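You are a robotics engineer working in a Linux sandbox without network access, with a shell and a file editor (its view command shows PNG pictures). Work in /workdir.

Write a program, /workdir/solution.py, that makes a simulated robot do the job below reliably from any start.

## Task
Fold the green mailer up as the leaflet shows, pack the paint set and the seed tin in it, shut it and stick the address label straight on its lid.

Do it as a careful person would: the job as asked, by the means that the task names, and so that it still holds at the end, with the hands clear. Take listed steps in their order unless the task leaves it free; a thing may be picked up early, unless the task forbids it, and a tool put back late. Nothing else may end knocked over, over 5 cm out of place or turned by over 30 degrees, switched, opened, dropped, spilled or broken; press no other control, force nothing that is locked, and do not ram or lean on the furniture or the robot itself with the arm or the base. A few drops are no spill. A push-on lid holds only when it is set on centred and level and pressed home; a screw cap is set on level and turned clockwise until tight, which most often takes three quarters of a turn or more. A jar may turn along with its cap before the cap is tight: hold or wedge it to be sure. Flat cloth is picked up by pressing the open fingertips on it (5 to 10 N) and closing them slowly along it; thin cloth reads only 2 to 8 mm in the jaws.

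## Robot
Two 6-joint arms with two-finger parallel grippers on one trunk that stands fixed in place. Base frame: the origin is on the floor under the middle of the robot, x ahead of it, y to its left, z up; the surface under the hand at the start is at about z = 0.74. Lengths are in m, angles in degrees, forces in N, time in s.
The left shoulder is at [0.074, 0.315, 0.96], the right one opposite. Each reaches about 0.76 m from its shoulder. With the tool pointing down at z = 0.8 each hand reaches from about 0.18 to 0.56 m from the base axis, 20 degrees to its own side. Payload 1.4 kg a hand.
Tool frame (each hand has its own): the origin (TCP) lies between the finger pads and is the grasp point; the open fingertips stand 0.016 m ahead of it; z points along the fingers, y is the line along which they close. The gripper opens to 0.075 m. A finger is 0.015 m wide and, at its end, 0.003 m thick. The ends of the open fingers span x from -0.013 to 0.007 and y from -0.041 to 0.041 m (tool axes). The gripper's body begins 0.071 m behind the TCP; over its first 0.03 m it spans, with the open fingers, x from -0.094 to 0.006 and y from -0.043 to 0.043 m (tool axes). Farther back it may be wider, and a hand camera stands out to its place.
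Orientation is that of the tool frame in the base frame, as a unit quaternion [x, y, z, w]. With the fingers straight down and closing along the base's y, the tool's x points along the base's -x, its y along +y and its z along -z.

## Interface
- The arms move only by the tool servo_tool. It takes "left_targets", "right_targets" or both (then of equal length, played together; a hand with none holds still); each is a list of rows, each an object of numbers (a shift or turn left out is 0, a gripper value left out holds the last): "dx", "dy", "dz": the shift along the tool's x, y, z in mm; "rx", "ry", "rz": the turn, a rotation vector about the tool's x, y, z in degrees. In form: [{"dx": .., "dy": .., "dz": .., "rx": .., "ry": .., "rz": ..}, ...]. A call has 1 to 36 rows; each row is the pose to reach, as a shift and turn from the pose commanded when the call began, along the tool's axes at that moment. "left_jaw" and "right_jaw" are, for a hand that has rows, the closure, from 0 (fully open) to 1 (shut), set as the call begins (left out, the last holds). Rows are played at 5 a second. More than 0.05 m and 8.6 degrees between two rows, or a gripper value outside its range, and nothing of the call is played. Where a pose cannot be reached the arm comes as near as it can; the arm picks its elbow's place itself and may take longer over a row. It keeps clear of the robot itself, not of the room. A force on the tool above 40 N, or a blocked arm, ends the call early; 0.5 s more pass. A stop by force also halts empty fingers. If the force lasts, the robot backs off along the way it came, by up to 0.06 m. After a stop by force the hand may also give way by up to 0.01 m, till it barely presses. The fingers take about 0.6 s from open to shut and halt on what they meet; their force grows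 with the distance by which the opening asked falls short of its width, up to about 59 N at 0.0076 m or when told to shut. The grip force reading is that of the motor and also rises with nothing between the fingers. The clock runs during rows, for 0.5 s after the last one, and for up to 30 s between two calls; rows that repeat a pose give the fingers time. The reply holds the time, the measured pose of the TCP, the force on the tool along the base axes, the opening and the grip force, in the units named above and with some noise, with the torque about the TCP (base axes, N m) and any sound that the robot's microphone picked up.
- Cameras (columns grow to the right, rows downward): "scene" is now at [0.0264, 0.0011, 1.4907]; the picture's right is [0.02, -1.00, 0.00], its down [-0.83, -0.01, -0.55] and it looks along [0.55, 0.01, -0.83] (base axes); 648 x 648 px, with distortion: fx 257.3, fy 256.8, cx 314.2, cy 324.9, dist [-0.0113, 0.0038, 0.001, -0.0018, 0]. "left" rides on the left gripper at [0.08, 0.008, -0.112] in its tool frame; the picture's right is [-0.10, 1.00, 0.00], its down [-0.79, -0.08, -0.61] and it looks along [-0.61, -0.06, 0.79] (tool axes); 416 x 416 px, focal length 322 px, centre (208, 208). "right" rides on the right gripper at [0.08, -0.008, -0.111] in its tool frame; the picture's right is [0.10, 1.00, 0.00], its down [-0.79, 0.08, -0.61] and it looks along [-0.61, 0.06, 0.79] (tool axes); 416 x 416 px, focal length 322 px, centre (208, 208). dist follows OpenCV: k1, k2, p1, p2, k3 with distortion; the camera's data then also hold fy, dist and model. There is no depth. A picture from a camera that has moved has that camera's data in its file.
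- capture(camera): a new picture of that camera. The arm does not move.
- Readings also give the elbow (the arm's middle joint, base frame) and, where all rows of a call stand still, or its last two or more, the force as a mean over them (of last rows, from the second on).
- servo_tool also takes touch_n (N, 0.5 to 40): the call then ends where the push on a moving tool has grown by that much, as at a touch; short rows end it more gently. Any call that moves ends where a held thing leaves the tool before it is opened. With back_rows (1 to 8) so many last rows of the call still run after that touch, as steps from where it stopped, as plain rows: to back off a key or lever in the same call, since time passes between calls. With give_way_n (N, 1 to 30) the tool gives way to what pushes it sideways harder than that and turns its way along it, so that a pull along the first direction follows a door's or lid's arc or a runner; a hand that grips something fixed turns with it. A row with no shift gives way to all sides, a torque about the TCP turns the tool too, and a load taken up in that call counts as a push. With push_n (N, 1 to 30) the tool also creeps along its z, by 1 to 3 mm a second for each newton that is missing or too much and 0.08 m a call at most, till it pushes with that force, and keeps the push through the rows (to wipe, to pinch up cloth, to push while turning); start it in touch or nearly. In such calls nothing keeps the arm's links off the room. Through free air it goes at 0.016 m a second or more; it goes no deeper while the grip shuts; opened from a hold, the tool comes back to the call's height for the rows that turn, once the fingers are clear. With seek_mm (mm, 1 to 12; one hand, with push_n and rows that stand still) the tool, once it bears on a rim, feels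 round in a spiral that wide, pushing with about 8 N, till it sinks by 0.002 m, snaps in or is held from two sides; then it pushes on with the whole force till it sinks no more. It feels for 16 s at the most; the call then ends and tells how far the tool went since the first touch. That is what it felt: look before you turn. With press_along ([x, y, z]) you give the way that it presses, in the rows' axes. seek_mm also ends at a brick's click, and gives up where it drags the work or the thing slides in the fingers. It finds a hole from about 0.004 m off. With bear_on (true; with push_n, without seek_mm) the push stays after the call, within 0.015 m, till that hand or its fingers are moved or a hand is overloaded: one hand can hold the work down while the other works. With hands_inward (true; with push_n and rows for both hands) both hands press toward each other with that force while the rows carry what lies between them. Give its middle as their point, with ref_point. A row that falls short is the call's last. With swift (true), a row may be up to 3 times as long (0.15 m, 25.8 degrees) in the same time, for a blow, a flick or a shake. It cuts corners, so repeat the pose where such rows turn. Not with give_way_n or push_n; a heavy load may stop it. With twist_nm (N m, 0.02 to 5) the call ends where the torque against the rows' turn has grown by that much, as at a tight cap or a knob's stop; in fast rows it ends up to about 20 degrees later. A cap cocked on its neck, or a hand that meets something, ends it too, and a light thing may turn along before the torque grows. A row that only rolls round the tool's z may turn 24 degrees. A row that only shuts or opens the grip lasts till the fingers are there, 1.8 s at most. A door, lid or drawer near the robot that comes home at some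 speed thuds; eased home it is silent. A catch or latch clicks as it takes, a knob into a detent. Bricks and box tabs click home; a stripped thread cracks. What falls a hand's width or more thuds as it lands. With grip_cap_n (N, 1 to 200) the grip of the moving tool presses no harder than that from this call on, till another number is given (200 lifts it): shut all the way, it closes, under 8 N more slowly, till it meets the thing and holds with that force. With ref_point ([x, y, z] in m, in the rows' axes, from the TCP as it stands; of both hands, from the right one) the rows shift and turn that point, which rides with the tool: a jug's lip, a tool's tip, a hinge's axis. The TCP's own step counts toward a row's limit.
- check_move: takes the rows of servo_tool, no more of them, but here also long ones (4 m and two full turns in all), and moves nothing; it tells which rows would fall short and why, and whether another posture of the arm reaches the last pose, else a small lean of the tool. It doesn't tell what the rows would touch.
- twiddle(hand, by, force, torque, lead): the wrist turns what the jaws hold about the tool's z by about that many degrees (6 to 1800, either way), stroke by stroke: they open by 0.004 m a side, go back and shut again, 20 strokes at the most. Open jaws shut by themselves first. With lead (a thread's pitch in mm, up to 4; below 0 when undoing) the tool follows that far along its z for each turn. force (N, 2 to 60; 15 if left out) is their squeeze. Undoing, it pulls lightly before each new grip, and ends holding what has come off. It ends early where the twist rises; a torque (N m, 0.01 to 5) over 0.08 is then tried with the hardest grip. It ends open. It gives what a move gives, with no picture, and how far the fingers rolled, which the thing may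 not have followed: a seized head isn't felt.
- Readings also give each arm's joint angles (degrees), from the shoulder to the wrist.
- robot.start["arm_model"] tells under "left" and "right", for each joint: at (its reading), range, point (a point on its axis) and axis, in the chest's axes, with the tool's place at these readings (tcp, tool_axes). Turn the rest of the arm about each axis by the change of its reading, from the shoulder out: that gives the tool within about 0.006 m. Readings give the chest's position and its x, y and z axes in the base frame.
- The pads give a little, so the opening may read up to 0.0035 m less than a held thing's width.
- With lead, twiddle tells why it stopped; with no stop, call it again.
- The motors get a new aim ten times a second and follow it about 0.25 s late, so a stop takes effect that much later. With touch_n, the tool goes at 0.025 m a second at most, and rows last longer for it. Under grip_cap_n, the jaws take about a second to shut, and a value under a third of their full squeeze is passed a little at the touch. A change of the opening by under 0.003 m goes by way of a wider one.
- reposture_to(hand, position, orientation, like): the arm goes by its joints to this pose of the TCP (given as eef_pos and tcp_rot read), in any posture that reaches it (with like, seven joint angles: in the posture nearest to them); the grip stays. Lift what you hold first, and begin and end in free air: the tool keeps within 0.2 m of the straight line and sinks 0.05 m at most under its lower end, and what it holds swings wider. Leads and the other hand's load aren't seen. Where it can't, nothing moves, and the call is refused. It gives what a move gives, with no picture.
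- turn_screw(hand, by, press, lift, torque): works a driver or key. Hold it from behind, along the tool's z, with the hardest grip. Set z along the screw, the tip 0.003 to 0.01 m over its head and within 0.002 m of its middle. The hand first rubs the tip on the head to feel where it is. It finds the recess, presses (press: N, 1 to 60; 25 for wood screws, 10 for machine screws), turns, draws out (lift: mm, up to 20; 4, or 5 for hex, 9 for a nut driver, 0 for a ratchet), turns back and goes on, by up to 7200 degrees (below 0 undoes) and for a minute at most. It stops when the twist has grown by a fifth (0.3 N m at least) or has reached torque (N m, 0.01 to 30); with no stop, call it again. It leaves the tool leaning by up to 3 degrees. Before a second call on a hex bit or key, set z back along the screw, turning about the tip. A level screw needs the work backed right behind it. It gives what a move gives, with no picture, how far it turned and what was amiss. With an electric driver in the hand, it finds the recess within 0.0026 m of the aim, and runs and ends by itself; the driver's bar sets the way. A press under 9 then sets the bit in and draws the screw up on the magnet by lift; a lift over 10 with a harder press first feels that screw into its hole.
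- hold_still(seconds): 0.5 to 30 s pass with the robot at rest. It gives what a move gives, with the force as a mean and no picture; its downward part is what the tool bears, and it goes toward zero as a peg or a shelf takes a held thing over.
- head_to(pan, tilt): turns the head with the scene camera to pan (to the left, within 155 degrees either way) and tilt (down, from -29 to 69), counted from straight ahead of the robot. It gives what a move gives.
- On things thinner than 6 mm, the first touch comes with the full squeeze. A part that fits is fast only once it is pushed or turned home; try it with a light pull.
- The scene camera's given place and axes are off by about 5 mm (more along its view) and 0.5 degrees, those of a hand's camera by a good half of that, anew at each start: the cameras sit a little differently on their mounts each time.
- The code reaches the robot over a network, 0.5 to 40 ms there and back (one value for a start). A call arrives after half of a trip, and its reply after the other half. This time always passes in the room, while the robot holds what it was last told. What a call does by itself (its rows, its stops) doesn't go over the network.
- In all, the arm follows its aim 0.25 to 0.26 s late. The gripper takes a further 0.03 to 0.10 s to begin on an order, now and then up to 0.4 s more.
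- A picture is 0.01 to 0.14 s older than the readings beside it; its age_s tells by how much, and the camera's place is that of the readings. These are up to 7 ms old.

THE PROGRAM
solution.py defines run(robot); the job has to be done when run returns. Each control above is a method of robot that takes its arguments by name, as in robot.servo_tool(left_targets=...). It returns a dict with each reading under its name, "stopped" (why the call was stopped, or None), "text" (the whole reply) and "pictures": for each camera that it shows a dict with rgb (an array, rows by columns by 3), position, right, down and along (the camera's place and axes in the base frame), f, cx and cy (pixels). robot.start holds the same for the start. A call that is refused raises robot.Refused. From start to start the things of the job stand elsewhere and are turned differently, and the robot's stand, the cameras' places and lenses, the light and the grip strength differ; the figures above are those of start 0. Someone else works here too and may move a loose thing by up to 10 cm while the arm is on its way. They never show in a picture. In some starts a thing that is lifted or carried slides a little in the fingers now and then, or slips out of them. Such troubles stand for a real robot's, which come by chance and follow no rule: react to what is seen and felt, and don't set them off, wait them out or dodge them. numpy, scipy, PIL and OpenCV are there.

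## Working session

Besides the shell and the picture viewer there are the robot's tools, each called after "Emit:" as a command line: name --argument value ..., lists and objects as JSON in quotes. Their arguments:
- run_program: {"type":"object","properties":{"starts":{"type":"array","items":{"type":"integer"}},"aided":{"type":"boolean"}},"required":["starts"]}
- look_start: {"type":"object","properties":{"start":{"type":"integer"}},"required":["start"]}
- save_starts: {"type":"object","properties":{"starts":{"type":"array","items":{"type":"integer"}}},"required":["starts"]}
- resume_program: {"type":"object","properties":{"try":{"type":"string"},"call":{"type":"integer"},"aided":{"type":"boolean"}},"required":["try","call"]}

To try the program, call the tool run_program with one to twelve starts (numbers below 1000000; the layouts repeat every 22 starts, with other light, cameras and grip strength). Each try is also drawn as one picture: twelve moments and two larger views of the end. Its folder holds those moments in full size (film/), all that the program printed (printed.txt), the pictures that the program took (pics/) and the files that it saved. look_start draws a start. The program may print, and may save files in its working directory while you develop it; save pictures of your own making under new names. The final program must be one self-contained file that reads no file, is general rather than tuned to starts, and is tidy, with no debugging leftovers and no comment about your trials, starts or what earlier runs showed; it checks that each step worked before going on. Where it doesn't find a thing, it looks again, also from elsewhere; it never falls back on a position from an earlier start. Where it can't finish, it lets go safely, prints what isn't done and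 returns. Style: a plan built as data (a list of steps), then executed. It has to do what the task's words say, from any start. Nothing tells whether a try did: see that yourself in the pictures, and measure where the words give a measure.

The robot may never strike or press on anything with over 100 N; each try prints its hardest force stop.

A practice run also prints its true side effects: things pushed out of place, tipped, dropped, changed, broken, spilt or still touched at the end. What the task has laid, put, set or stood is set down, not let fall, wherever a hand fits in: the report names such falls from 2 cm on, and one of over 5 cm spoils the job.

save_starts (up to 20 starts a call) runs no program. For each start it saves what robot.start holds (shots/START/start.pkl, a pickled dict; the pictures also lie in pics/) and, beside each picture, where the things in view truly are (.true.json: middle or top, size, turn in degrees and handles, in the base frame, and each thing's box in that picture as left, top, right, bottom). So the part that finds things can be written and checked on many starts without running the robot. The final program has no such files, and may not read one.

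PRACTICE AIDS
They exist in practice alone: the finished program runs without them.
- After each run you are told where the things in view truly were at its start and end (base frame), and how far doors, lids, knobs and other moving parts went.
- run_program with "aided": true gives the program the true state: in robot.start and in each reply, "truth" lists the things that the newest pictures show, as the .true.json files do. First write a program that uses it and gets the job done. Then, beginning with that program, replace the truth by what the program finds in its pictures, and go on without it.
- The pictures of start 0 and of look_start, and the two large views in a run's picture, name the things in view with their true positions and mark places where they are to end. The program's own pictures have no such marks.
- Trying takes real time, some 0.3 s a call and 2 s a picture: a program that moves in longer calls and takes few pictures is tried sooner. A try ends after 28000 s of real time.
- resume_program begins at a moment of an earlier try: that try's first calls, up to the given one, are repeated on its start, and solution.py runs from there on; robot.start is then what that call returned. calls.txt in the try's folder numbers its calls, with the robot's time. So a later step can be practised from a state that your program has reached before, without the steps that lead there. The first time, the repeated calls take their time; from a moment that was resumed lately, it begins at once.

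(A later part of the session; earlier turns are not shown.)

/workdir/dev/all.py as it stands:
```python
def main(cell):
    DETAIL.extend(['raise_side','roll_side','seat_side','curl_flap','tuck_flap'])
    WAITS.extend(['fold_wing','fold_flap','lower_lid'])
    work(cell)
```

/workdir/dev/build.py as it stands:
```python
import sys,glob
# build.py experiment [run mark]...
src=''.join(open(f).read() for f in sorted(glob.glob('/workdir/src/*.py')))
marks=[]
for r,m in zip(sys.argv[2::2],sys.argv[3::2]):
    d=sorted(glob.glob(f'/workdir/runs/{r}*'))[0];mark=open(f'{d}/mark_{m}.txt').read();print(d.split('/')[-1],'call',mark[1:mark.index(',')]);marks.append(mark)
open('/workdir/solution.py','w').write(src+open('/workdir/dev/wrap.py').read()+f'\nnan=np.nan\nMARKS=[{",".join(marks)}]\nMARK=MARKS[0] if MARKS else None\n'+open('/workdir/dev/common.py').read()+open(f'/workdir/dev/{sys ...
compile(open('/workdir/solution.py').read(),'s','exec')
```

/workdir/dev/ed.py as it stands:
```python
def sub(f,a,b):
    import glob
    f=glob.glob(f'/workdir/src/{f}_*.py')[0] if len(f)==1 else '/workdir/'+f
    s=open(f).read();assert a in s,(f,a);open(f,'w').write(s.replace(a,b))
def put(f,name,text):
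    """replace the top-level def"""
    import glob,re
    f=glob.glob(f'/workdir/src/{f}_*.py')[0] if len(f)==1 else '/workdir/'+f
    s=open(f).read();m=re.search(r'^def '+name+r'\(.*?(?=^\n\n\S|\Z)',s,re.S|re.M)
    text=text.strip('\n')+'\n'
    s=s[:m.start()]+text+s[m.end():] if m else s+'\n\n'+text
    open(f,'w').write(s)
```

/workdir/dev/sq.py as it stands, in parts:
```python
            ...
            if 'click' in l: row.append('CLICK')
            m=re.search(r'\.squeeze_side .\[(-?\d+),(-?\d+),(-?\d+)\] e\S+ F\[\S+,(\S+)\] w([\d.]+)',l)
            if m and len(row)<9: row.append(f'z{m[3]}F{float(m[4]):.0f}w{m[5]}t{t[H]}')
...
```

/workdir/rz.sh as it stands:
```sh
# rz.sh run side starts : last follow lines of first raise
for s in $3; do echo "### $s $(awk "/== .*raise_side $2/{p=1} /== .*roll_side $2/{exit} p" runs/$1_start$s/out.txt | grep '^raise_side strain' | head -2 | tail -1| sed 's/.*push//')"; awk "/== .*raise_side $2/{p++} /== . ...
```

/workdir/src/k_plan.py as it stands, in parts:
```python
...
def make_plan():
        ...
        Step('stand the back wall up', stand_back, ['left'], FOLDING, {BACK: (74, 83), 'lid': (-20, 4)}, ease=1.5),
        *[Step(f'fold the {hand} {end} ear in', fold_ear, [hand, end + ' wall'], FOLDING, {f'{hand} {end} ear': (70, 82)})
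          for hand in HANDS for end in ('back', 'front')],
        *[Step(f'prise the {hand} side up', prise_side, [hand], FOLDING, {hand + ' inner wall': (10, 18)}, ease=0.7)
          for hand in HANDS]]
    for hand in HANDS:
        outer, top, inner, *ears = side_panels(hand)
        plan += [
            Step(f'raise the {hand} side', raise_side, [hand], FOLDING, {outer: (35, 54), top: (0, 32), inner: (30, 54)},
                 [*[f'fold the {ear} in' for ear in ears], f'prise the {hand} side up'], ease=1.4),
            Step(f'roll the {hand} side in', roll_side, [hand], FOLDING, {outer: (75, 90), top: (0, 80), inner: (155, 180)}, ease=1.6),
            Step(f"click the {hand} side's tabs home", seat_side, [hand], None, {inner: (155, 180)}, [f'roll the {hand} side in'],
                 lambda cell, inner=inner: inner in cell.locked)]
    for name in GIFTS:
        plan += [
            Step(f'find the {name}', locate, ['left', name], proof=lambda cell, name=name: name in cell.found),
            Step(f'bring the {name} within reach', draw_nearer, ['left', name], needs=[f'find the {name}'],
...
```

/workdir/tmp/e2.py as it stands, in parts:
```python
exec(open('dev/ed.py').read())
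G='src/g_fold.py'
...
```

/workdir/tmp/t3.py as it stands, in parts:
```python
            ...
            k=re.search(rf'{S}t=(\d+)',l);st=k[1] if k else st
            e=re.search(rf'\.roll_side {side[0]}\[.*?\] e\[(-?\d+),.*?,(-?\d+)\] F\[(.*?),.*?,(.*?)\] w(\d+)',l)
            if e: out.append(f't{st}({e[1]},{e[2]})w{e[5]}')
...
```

Emit:
resume_program --try "091_start11" --call 632 --aided true

```text
start 11: the program ran to its end; ended at 1445 s after 328 calls; force stops 0; side effects: none; picture: runs/092_start11/film.png
truly, at the start (base frame, m): green mailer middle [0.482, 0.034, 0.741], turned -64.0 degrees; paint set middle [0.725, 0.391, 0.758], turned -86.0 degrees; green mailer inside top [0.486, 0.036, 0.743], turned -64.0 degrees; seed tin middle [0.636, 0.385, 0.758], turned -86.0 degrees; green mailer front wall middle [0.403, -0.004, 0.741], turned to 0.0 degrees (shut 90.0, open 0.0); green mailer left front ear middle [0.355, 0.1, 0.741], turned to -0.0 degrees (shut 90.0, open 0.0); green mailer right front ear middle [0.454, -0.107, 0.741], turned to -0.0 degrees (shut 90.0, open 0.0); green mailer left outer wall middle [0.429, 0.147, 0.741], turned to -0.0 degrees (shut 90.0, open 0.0); green mailer right outer wall middle [0.536, -0.079, 0.741], turned to -0.0 degrees (shut 90.0, open 0.0); green mailer left wall top middle [0.413, 0.178, 0.741], turned to 0.0 degrees (shut 90.0, open 0.0); green mailer right wall top middle [0.551, -0.11, 0.741], turned to 0.0 degrees (shut 90.0, open 0.0); green mailer left inner wall middle [0.399, 0.209, 0.741], turned to 0.0 degrees (shut 90.0, open 0.0); green mailer right inner wall middle [0.566, -0.141, 0.741], turned to 0.0 degrees (shut 90.0, open 0.0); green mailer back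 wall middle [0.562, 0.072, 0.741], turned to -0.0 degrees (shut 90.0, open 0.0); green mailer left back ear middle [0.511, 0.175, 0.741], turned to 0.0 degrees (shut 90.0, open 0.0); green mailer right back ear middle [0.61, -0.032, 0.741], turned to 0.0 degrees (shut 90.0, open 0.0)
truly, at the end (base frame, m): green mailer middle [0.395, -0.042, 0.741], turned -99.0 degrees; paint set middle [0.725, 0.391, 0.758], turned -86.0 degrees; green mailer inside top [0.399, -0.043, 0.743], turned -99.0 degrees; seed tin middle [0.636, 0.385, 0.758], turned -86.0 degrees; address label middle [0.471, -0.363, 0.815], turned -80.0 degrees; green mailer right lid wing middle [0.437, -0.156, 0.86], turned to 0.1 degrees (shut 90.0, open 0.0); green mailer left lid wing middle [0.463, 0.052, 0.86], turned to 17.0 degrees (shut 90.0, open 0.0); green mailer right wall top middle [0.381, -0.132, 0.804], turned to 90.7 degrees (shut 90.0, open 0.0); green mailer left wall top middle [0.409, 0.047, 0.804], turned to 90.7 degrees (shut 90.0, open 0.0); green mailer right outer wall middle [0.38, -0.135, 0.773], turned to 89.5 degrees (shut 90.0, open 0.0); green mailer right inner wall middle [0.381, -0.128, 0.773], turned to 88.7 degrees (shut 90.0, open 0.0); green mailer right back ear middle [0.413, -0.137, 0.772], turned to 89.5 degrees (shut 90.0, open 0.0); green mailer left front ear middle [0.377, 0.052, 0.772], turned to 89.5 degrees (shut 90.0, open 0.0); green mailer left outer wall middle [0.409, 0.05, 0.773], turned to 89.5 degrees (shut 90.0, open 0.0); green mailer tuck flap middle [0.456, -0.052, 0.942], turned to 0.1 degrees (shut 90.0, open 0.0); green mailer left inner wall middle [0.408, 0.043, 0.773], turned to 88.7 degrees (shut 90.0, open 0.0)
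truly, parts that move: green mailer front wall turns from 90 (shut) to 0 (open) degrees: 0 at the start, 0 to 141.3 on the way, 88.1 at the end; green mailer left front ear turns from 90 (shut) to 0 (open) degrees: -0 at the start, -13.2 to 147.7 on the way, 89.5 at the end; green mailer right front ear turns from 90 (shut) to 0 (open) degrees: -0 at the start, -13.2 to 143.7 on the way, 89.5 at the end; green mailer left outer wall turns from 90 (shut) to 0 (open) degrees: -0 at the start, -0.1 to 90.5 on the way, 89.5 at the end; green mailer right outer wall turns from 90 (shut) to 0 (open) degrees: -0 at the start, -0 to 90.5 on the way, 89.5 at the end; green mailer left wall top turns from 90 (shut) to 0 (open) degrees: 0 at the start, -3 to 98.4 on the way, 90.7 at the end; green mailer right wall top turns from 90 (shut) to 0 (open) degrees: 0 at the start, -2.7 to 98.1 on the way, 90.7 at the end; green mailer left inner wall turns from 90 (shut) to 0 (open) degrees: 0 at the start, 0 to 111.3 on the way, 88.7 at the end
```

```bash
cd /workdir; d=$(ls -d runs/* | tail -1); sed 's/^[0-9]* #[0-9]* *//;s/ w0//g;s/\.follow //;s/\.roll_side //;s/\.squeeze_side/sq/' $d/out.txt | cut -c1-150
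```

```text
== 1120s #632 raise_side left 
  strain 0.5 
.press r[79,0,65] e[1,-3,-1] F[-0.3,0.3,-6.2] w55 x=377 y=-42 yaw=-94 F=81 B=78 Lfe=88 Lbe=85 Rfe=85 Rbe=87 Ri=25
l[-238,-1,5] e[-1,-1,-2] F[0.0,0.2,0.1] Li=24
l[-210,1,8] e[0,1,0] F[-0.2,-0.4,0.5] 
l[-185,0,38] e[0,0,2] F[0.8,-1.1,0.5] Lo=10 Lt=6 Li=42
l[-169,1,60] e[-1,1,0] F[1.6,-0.2,0.1] Lo=22 Lt=9 Li=50 Rfe=87 Rbe=89
l[-145,0,80] e[1,0,3] F[1.3,-0.8,-0.7] Lo=41 Li=52 Lw=23
l[-119,0,91] e[2,0,4] F[0.5,-0.6,-1.2] Lo=60 Li=51
l[-93,0,94] e[1,0,6] F[1.2,0.3,-1.7] Lo=77
l[-161,0,57] e[0,0,-1] F[-0.3,0.1,0.1] Lo=37 Lt=2 Li=26
l[-156,-1,47] e[1,-1,-1] F[-1.2,-0.5,0.7] Lo=36
l[-137,-1,65] e[0,-1,-1] F[0.7,0.2,0.3] Lo=55
l[-115,-1,76] e[1,-1,-1] F[0.4,-0.2,0.2] Lo=74
l[-93,-2,80] e[-1,-2,-2] F[0.8,0.1,0.1] Lfe=90 Lbe=90 Lo=90
.raise_side r[81,-1,55] e[3,-1,-4] F[-0.6,-0.1,-12.6] w25 B=90 Lw=8 Rfe=85 Rbe=86
l[-89,-2,78] e[-5,-2,-4] F[5.2,0.8,-4.1] F=90 Lt=11 Li=44
l[-85,-3,76] e[-9,-3,-6] F[6.7,0.9,-9.1] Lt=32 Li=67 Lw=11
l[-83,-3,73] e[-17,-3,-5] F[6.9,2.1,-13.2] Lt=55 Li=87
.wait l[-82,-3,73] e[-17,-3,-5] F[6.5,1.8,-12.7] r[81,-1,55] e[3,-1,-5] F[-0.4,-0.3,-12.5] w25 Lt=58
.raise_side l[-154,-1,75] e[0,-1,-2] F[-0.8,-0.8,1.5] x=381 y=-45 yaw=-97 Lt=41 Li=66 Rfe=87 Rbe=90
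.unpress r[79,-1,84] e[0,0,0] F[0.2,-0.3,-0.0] w26 F=85 B=82 lid=-2 Lo=51 Lt=34 Li=59 Lw=17 Rbe=86
  seen x=382 y=-45 yaw=-97 F=86 B=82 tuck=4 Lfe=89 Lbe=84 Lo=51 Lt=32 Li=59 Lw=15 Rfe=86 Rbe=86 Ri=22 |
== 1176s #704 roll_side left 
  strain 0.4 
.press r[79,-2,62] e[0,-2,-1] F[-0.3,0.5,-5.9] w45 B=84
l[-96,-2,66] e[2,-1,0] F[0.4,-0.3,-0.0] w44 Lo=88 Lt=38 Li=63
l[-82,-5,60] e[0,-4,-4] F[3.7,-0.1,-2.7] w36 Lfe=92 Lbe=92 Lo=90 Lt=56 Li=90 Rbe=88
r[80,-2,56] e[2,0,-3] F[-0.2,-0.3,-7.0] w25 y=-47 Lfe=90 Lbe=90
l[-80,-5,55] e[1,-4,-3] F[2.5,0.7,-4.8] w29 Lt=77 Li=118 Rfe=89
r[81,-2,56] e[2,0,-3] F[-0.3,-0.3,-7.1] w24 Li=123
l[-76,-8,43] e[2,-7,-7] F[0.1,-1.3,-1.2] w34 F=89 Lt=91 Li=132
l[-73,-8,32] e[3,-7,-6] F[0.2,-0.4,-1.0] w38 Lt=98 Li=141 Rbe=90
l[-75,-7,29] e[3,-5,-4] F[0.6,0.3,-1.3] w36 Li=147
l[-77,-4,26] e[4,-3,-1] F[1.1,1.1,-1.7] w26 y=-49 Li=160 Rfe=90
.wait l[-76,-3,26] e[5,-2,0] F[0.9,0.5,-1.5] w27 r[80,-2,56] e[2,0,-3] F[-0.2,-0.3,-7.0] w24 B=90 Li=158 Rbe=91
l[-76,-3,28] e[5,-1,1] F[0.6,0.8,-0.1] w27 
sq l[-83,-1,27] e[2,2,1] F[-0.3,-0.5,-1.4] w8 y=-52 Lt=69 Li=180 Rfe=95 Rbe=96
   sound 1232.5 heard: click, click
sq l[-83,-1,25] e[2,1,0] F[-0.4,-0.7,-6.9] w9 Lt=80
sq l[-82,0,27] e[1,1,2] F[0.1,0.2,-0.7] w9 
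.unpress l[-84,-1,95] e[-1,1,0] F[0.2,-0.2,0.2] w30 
.unpress r[78,-2,84] e[0,0,0] F[0.6,-0.5,0.2] w25 Rfe=85 Rbe=86
  seen y=-51 F=89 B=89 Lbe=87 Lo=89 Lt=80 Li=186 | Li+7
== 1249s #771 seat_side left 
.press l[-65,-5,63] e[-1,-2,-4] F[-0.2,0.0,-12.2] Lt=92
.wait l[-65,-5,63] e[-1,-2,-3] F[-0.1,0.2,-12.3] r[210,-36,202] e[0,-1,-1] F[-1.3,1.1,-0.2] w25 
.unpress l[-62,-4,93] e[2,0,1] F[-0.6,-0.1,0.2] 
  seen Lt=90 Li=180 |
== 1270s #790 raise_side right 
  strain 0.8 
.press l[-54,-5,5] e[-4,-5,-2] F[0.2,0.3,-16.6] 
r[236,-2,7] e[-1,-1,-1] F[0.7,-0.5,0.3] 
r[210,1,8] e[0,1,-1] F[0.7,-0.7,0.5] 
r[185,-2,36] e[0,-2,0] F[-2.1,0.5,0.6] Ro=12 Rt=6 Ri=39
r[167,0,62] e[-2,0,2] F[-0.5,-1.1,0.0] Ro=31 Rt=7 Ri=43
r[148,0,76] e[1,0,-1] F[-0.9,-0.1,-0.0] Ro=46
r[120,0,88] e[-1,0,1] F[-1.1,0.1,-0.7] Rfe=88 Ro=66
r[92,0,91] e[-2,0,2] F[0.3,-1.0,-1.1] Rbe=89 Ro=85
r[163,0,56] e[1,0,-1] F[-0.2,-0.2,-0.2] Rfe=85 Rbe=86 Ro=39 Rt=1 Ri=26
r[160,-1,47] e[0,-1,-1] F[-0.4,-0.3,-0.6] 
r[139,-2,66] e[0,-2,0] F[-1.4,0.0,-0.7] Rfe=87 Ro=57
r[116,-2,77] e[-1,-2,0] F[-0.9,-0.5,-0.0] Rfe=88 Rbe=88 Ro=76
r[94,-3,80] e[2,-3,-2] F[-3.3,1.1,-1.8] Rfe=90 Rbe=90 Ro=90 Rt=6 Ri=34
.raise_side l[-53,-4,5] e[-3,-4,-2] F[0.2,0.4,-16.6] 
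r[90,-3,80] e[6,-3,-3] F[-7.4,2.0,-6.7] Rt=15 Ri=51
r[84,-5,75] e[8,-5,-7] F[-6.4,1.3,-9.6] Rt=56 Ri=92
r[72,-14,64] e[7,-14,-14] F[0.6,-1.0,-4.3] Rfe=89 Ro=79 Rt=66 Ri=118
r[62,-5,64] e[3,-5,-6] F[1.1,-0.2,-1.0] Rbe=89 Ro=77
r[59,-1,63] e[1,-1,0] F[-0.1,0.4,-1.7] 
.wait l[-53,-4,5] e[-3,-4,-2] F[0.3,0.4,-16.6] r[59,-1,63] e[1,-1,0] F[0.1,0.2,-1.4] 
.raise_side r[156,-1,75] e[1,-1,-2] F[-0.4,0.0,-0.6] Rfe=85 Rbe=86 Ro=40 Rt=35 Ri=63
.unpress l[-51,1,32] e[-1,0,0] F[0.1,-0.2,-0.0] x=383
  seen Ro=38 Rt=32 Ri=63 |
== 1338s #868 roll_side right 
  strain 1.5 
.press l[-36,0,6] e[-1,0,-1] F[-0.4,-0.7,-9.8] x=381 y=-44 yaw=-100
r[97,-1,66] e[-1,0,1] F[-0.6,-0.3,-0.4] w44 Rfe=89 Rbe=89 Ro=80 Rt=43 Ri=73
r[77,-5,64] e[-5,-4,0] F[-0.4,-1.0,-1.5] w38 Rfe=90 Rbe=90 Ro=90 Rt=51 Ri=85
l[-36,0,6] e[-1,0,-2] F[-0.3,-0.6,-9.8] Ri=86
r[77,-7,58] e[-5,-6,0] F[-1.7,0.9,-5.2] w34 Rt=68 Ri=110
l[-36,0,6] e[-1,0,-2] F[-0.3,-0.6,-9.8] Rt=70 Ri=112
r[75,-8,46] e[-3,-7,-5] F[1.0,-1.1,-1.6] w34 Ro=89 Rt=88 Ri=133
r[73,-10,33] e[-4,-9,-5] F[0.7,-0.2,-1.4] w38 Rt=98 Ri=144
r[71,-7,29] e[-7,-6,-3] F[0.5,-0.1,-0.4] w33 Ri=150
r[74,-6,26] e[-7,-5,0] F[-0.1,1.0,-1.5] w27 Ri=158
.wait l[-36,0,6] e[-1,0,-2] F[-0.4,-0.8,-9.7] r[74,-5,26] e[-7,-4,0] F[-0.1,0.8,-1.2] w27 
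r[74,-5,26] e[-7,-3,-1] F[0.4,0.5,1.1] w27 
sq r[83,-5,28] e[-1,0,1] F[0.1,0.7,-2.9] w9 lid=0 Rt=75 Ri=180
   sound 1401.1 heard: click, click
sq r[83,-6,25] e[-1,-1,1] F[0.2,0.5,-8.2] w10 Rt=80
sq r[83,-4,27] e[0,2,2] F[-0.2,0.1,-0.9] w10 
.unpress r[84,-5,95] e[1,1,0] F[0.2,-0.7,0.7] w30 
.unpress l[-34,-1,32] e[1,-1,-1] F[-0.9,-0.7,0.9] 
  seen y=-44 Rfe=95 Rbe=92 Ro=91 Rt=80 Ri=188 | Rfe+6 Ri+9
== 1424s #941 seat_side right 
.press r[67,-10,63] e[2,-2,-2] F[-1.0,0.5,-13.0] Rt=91
.wait l[-181,-52,227] e[0,1,1] F[0.1,-0.2,0.2] r[67,-10,63] e[2,-2,-2] F[-1.0,0.6,-13.1] 
.unpress r[65,-9,90] e[0,-1,1] F[-0.7,0.2,-1.1] 
  seen Rfe=90 Rt=90 Ri=180 |
```

```bash
cd /workdir; cat > tmp/e3.py <<'E'
exec(open('dev/ed.py').read())
sub('k',"{outer: (35, 54), top","{outer: (28, 50), top")
sub('dev/all.py',"'seat_side','curl_flap',","")
E
python3 tmp/e3.py; rm -rf src_093; cp -r src src_093; python3 dev/build.py all
```

```text
(no output)
```

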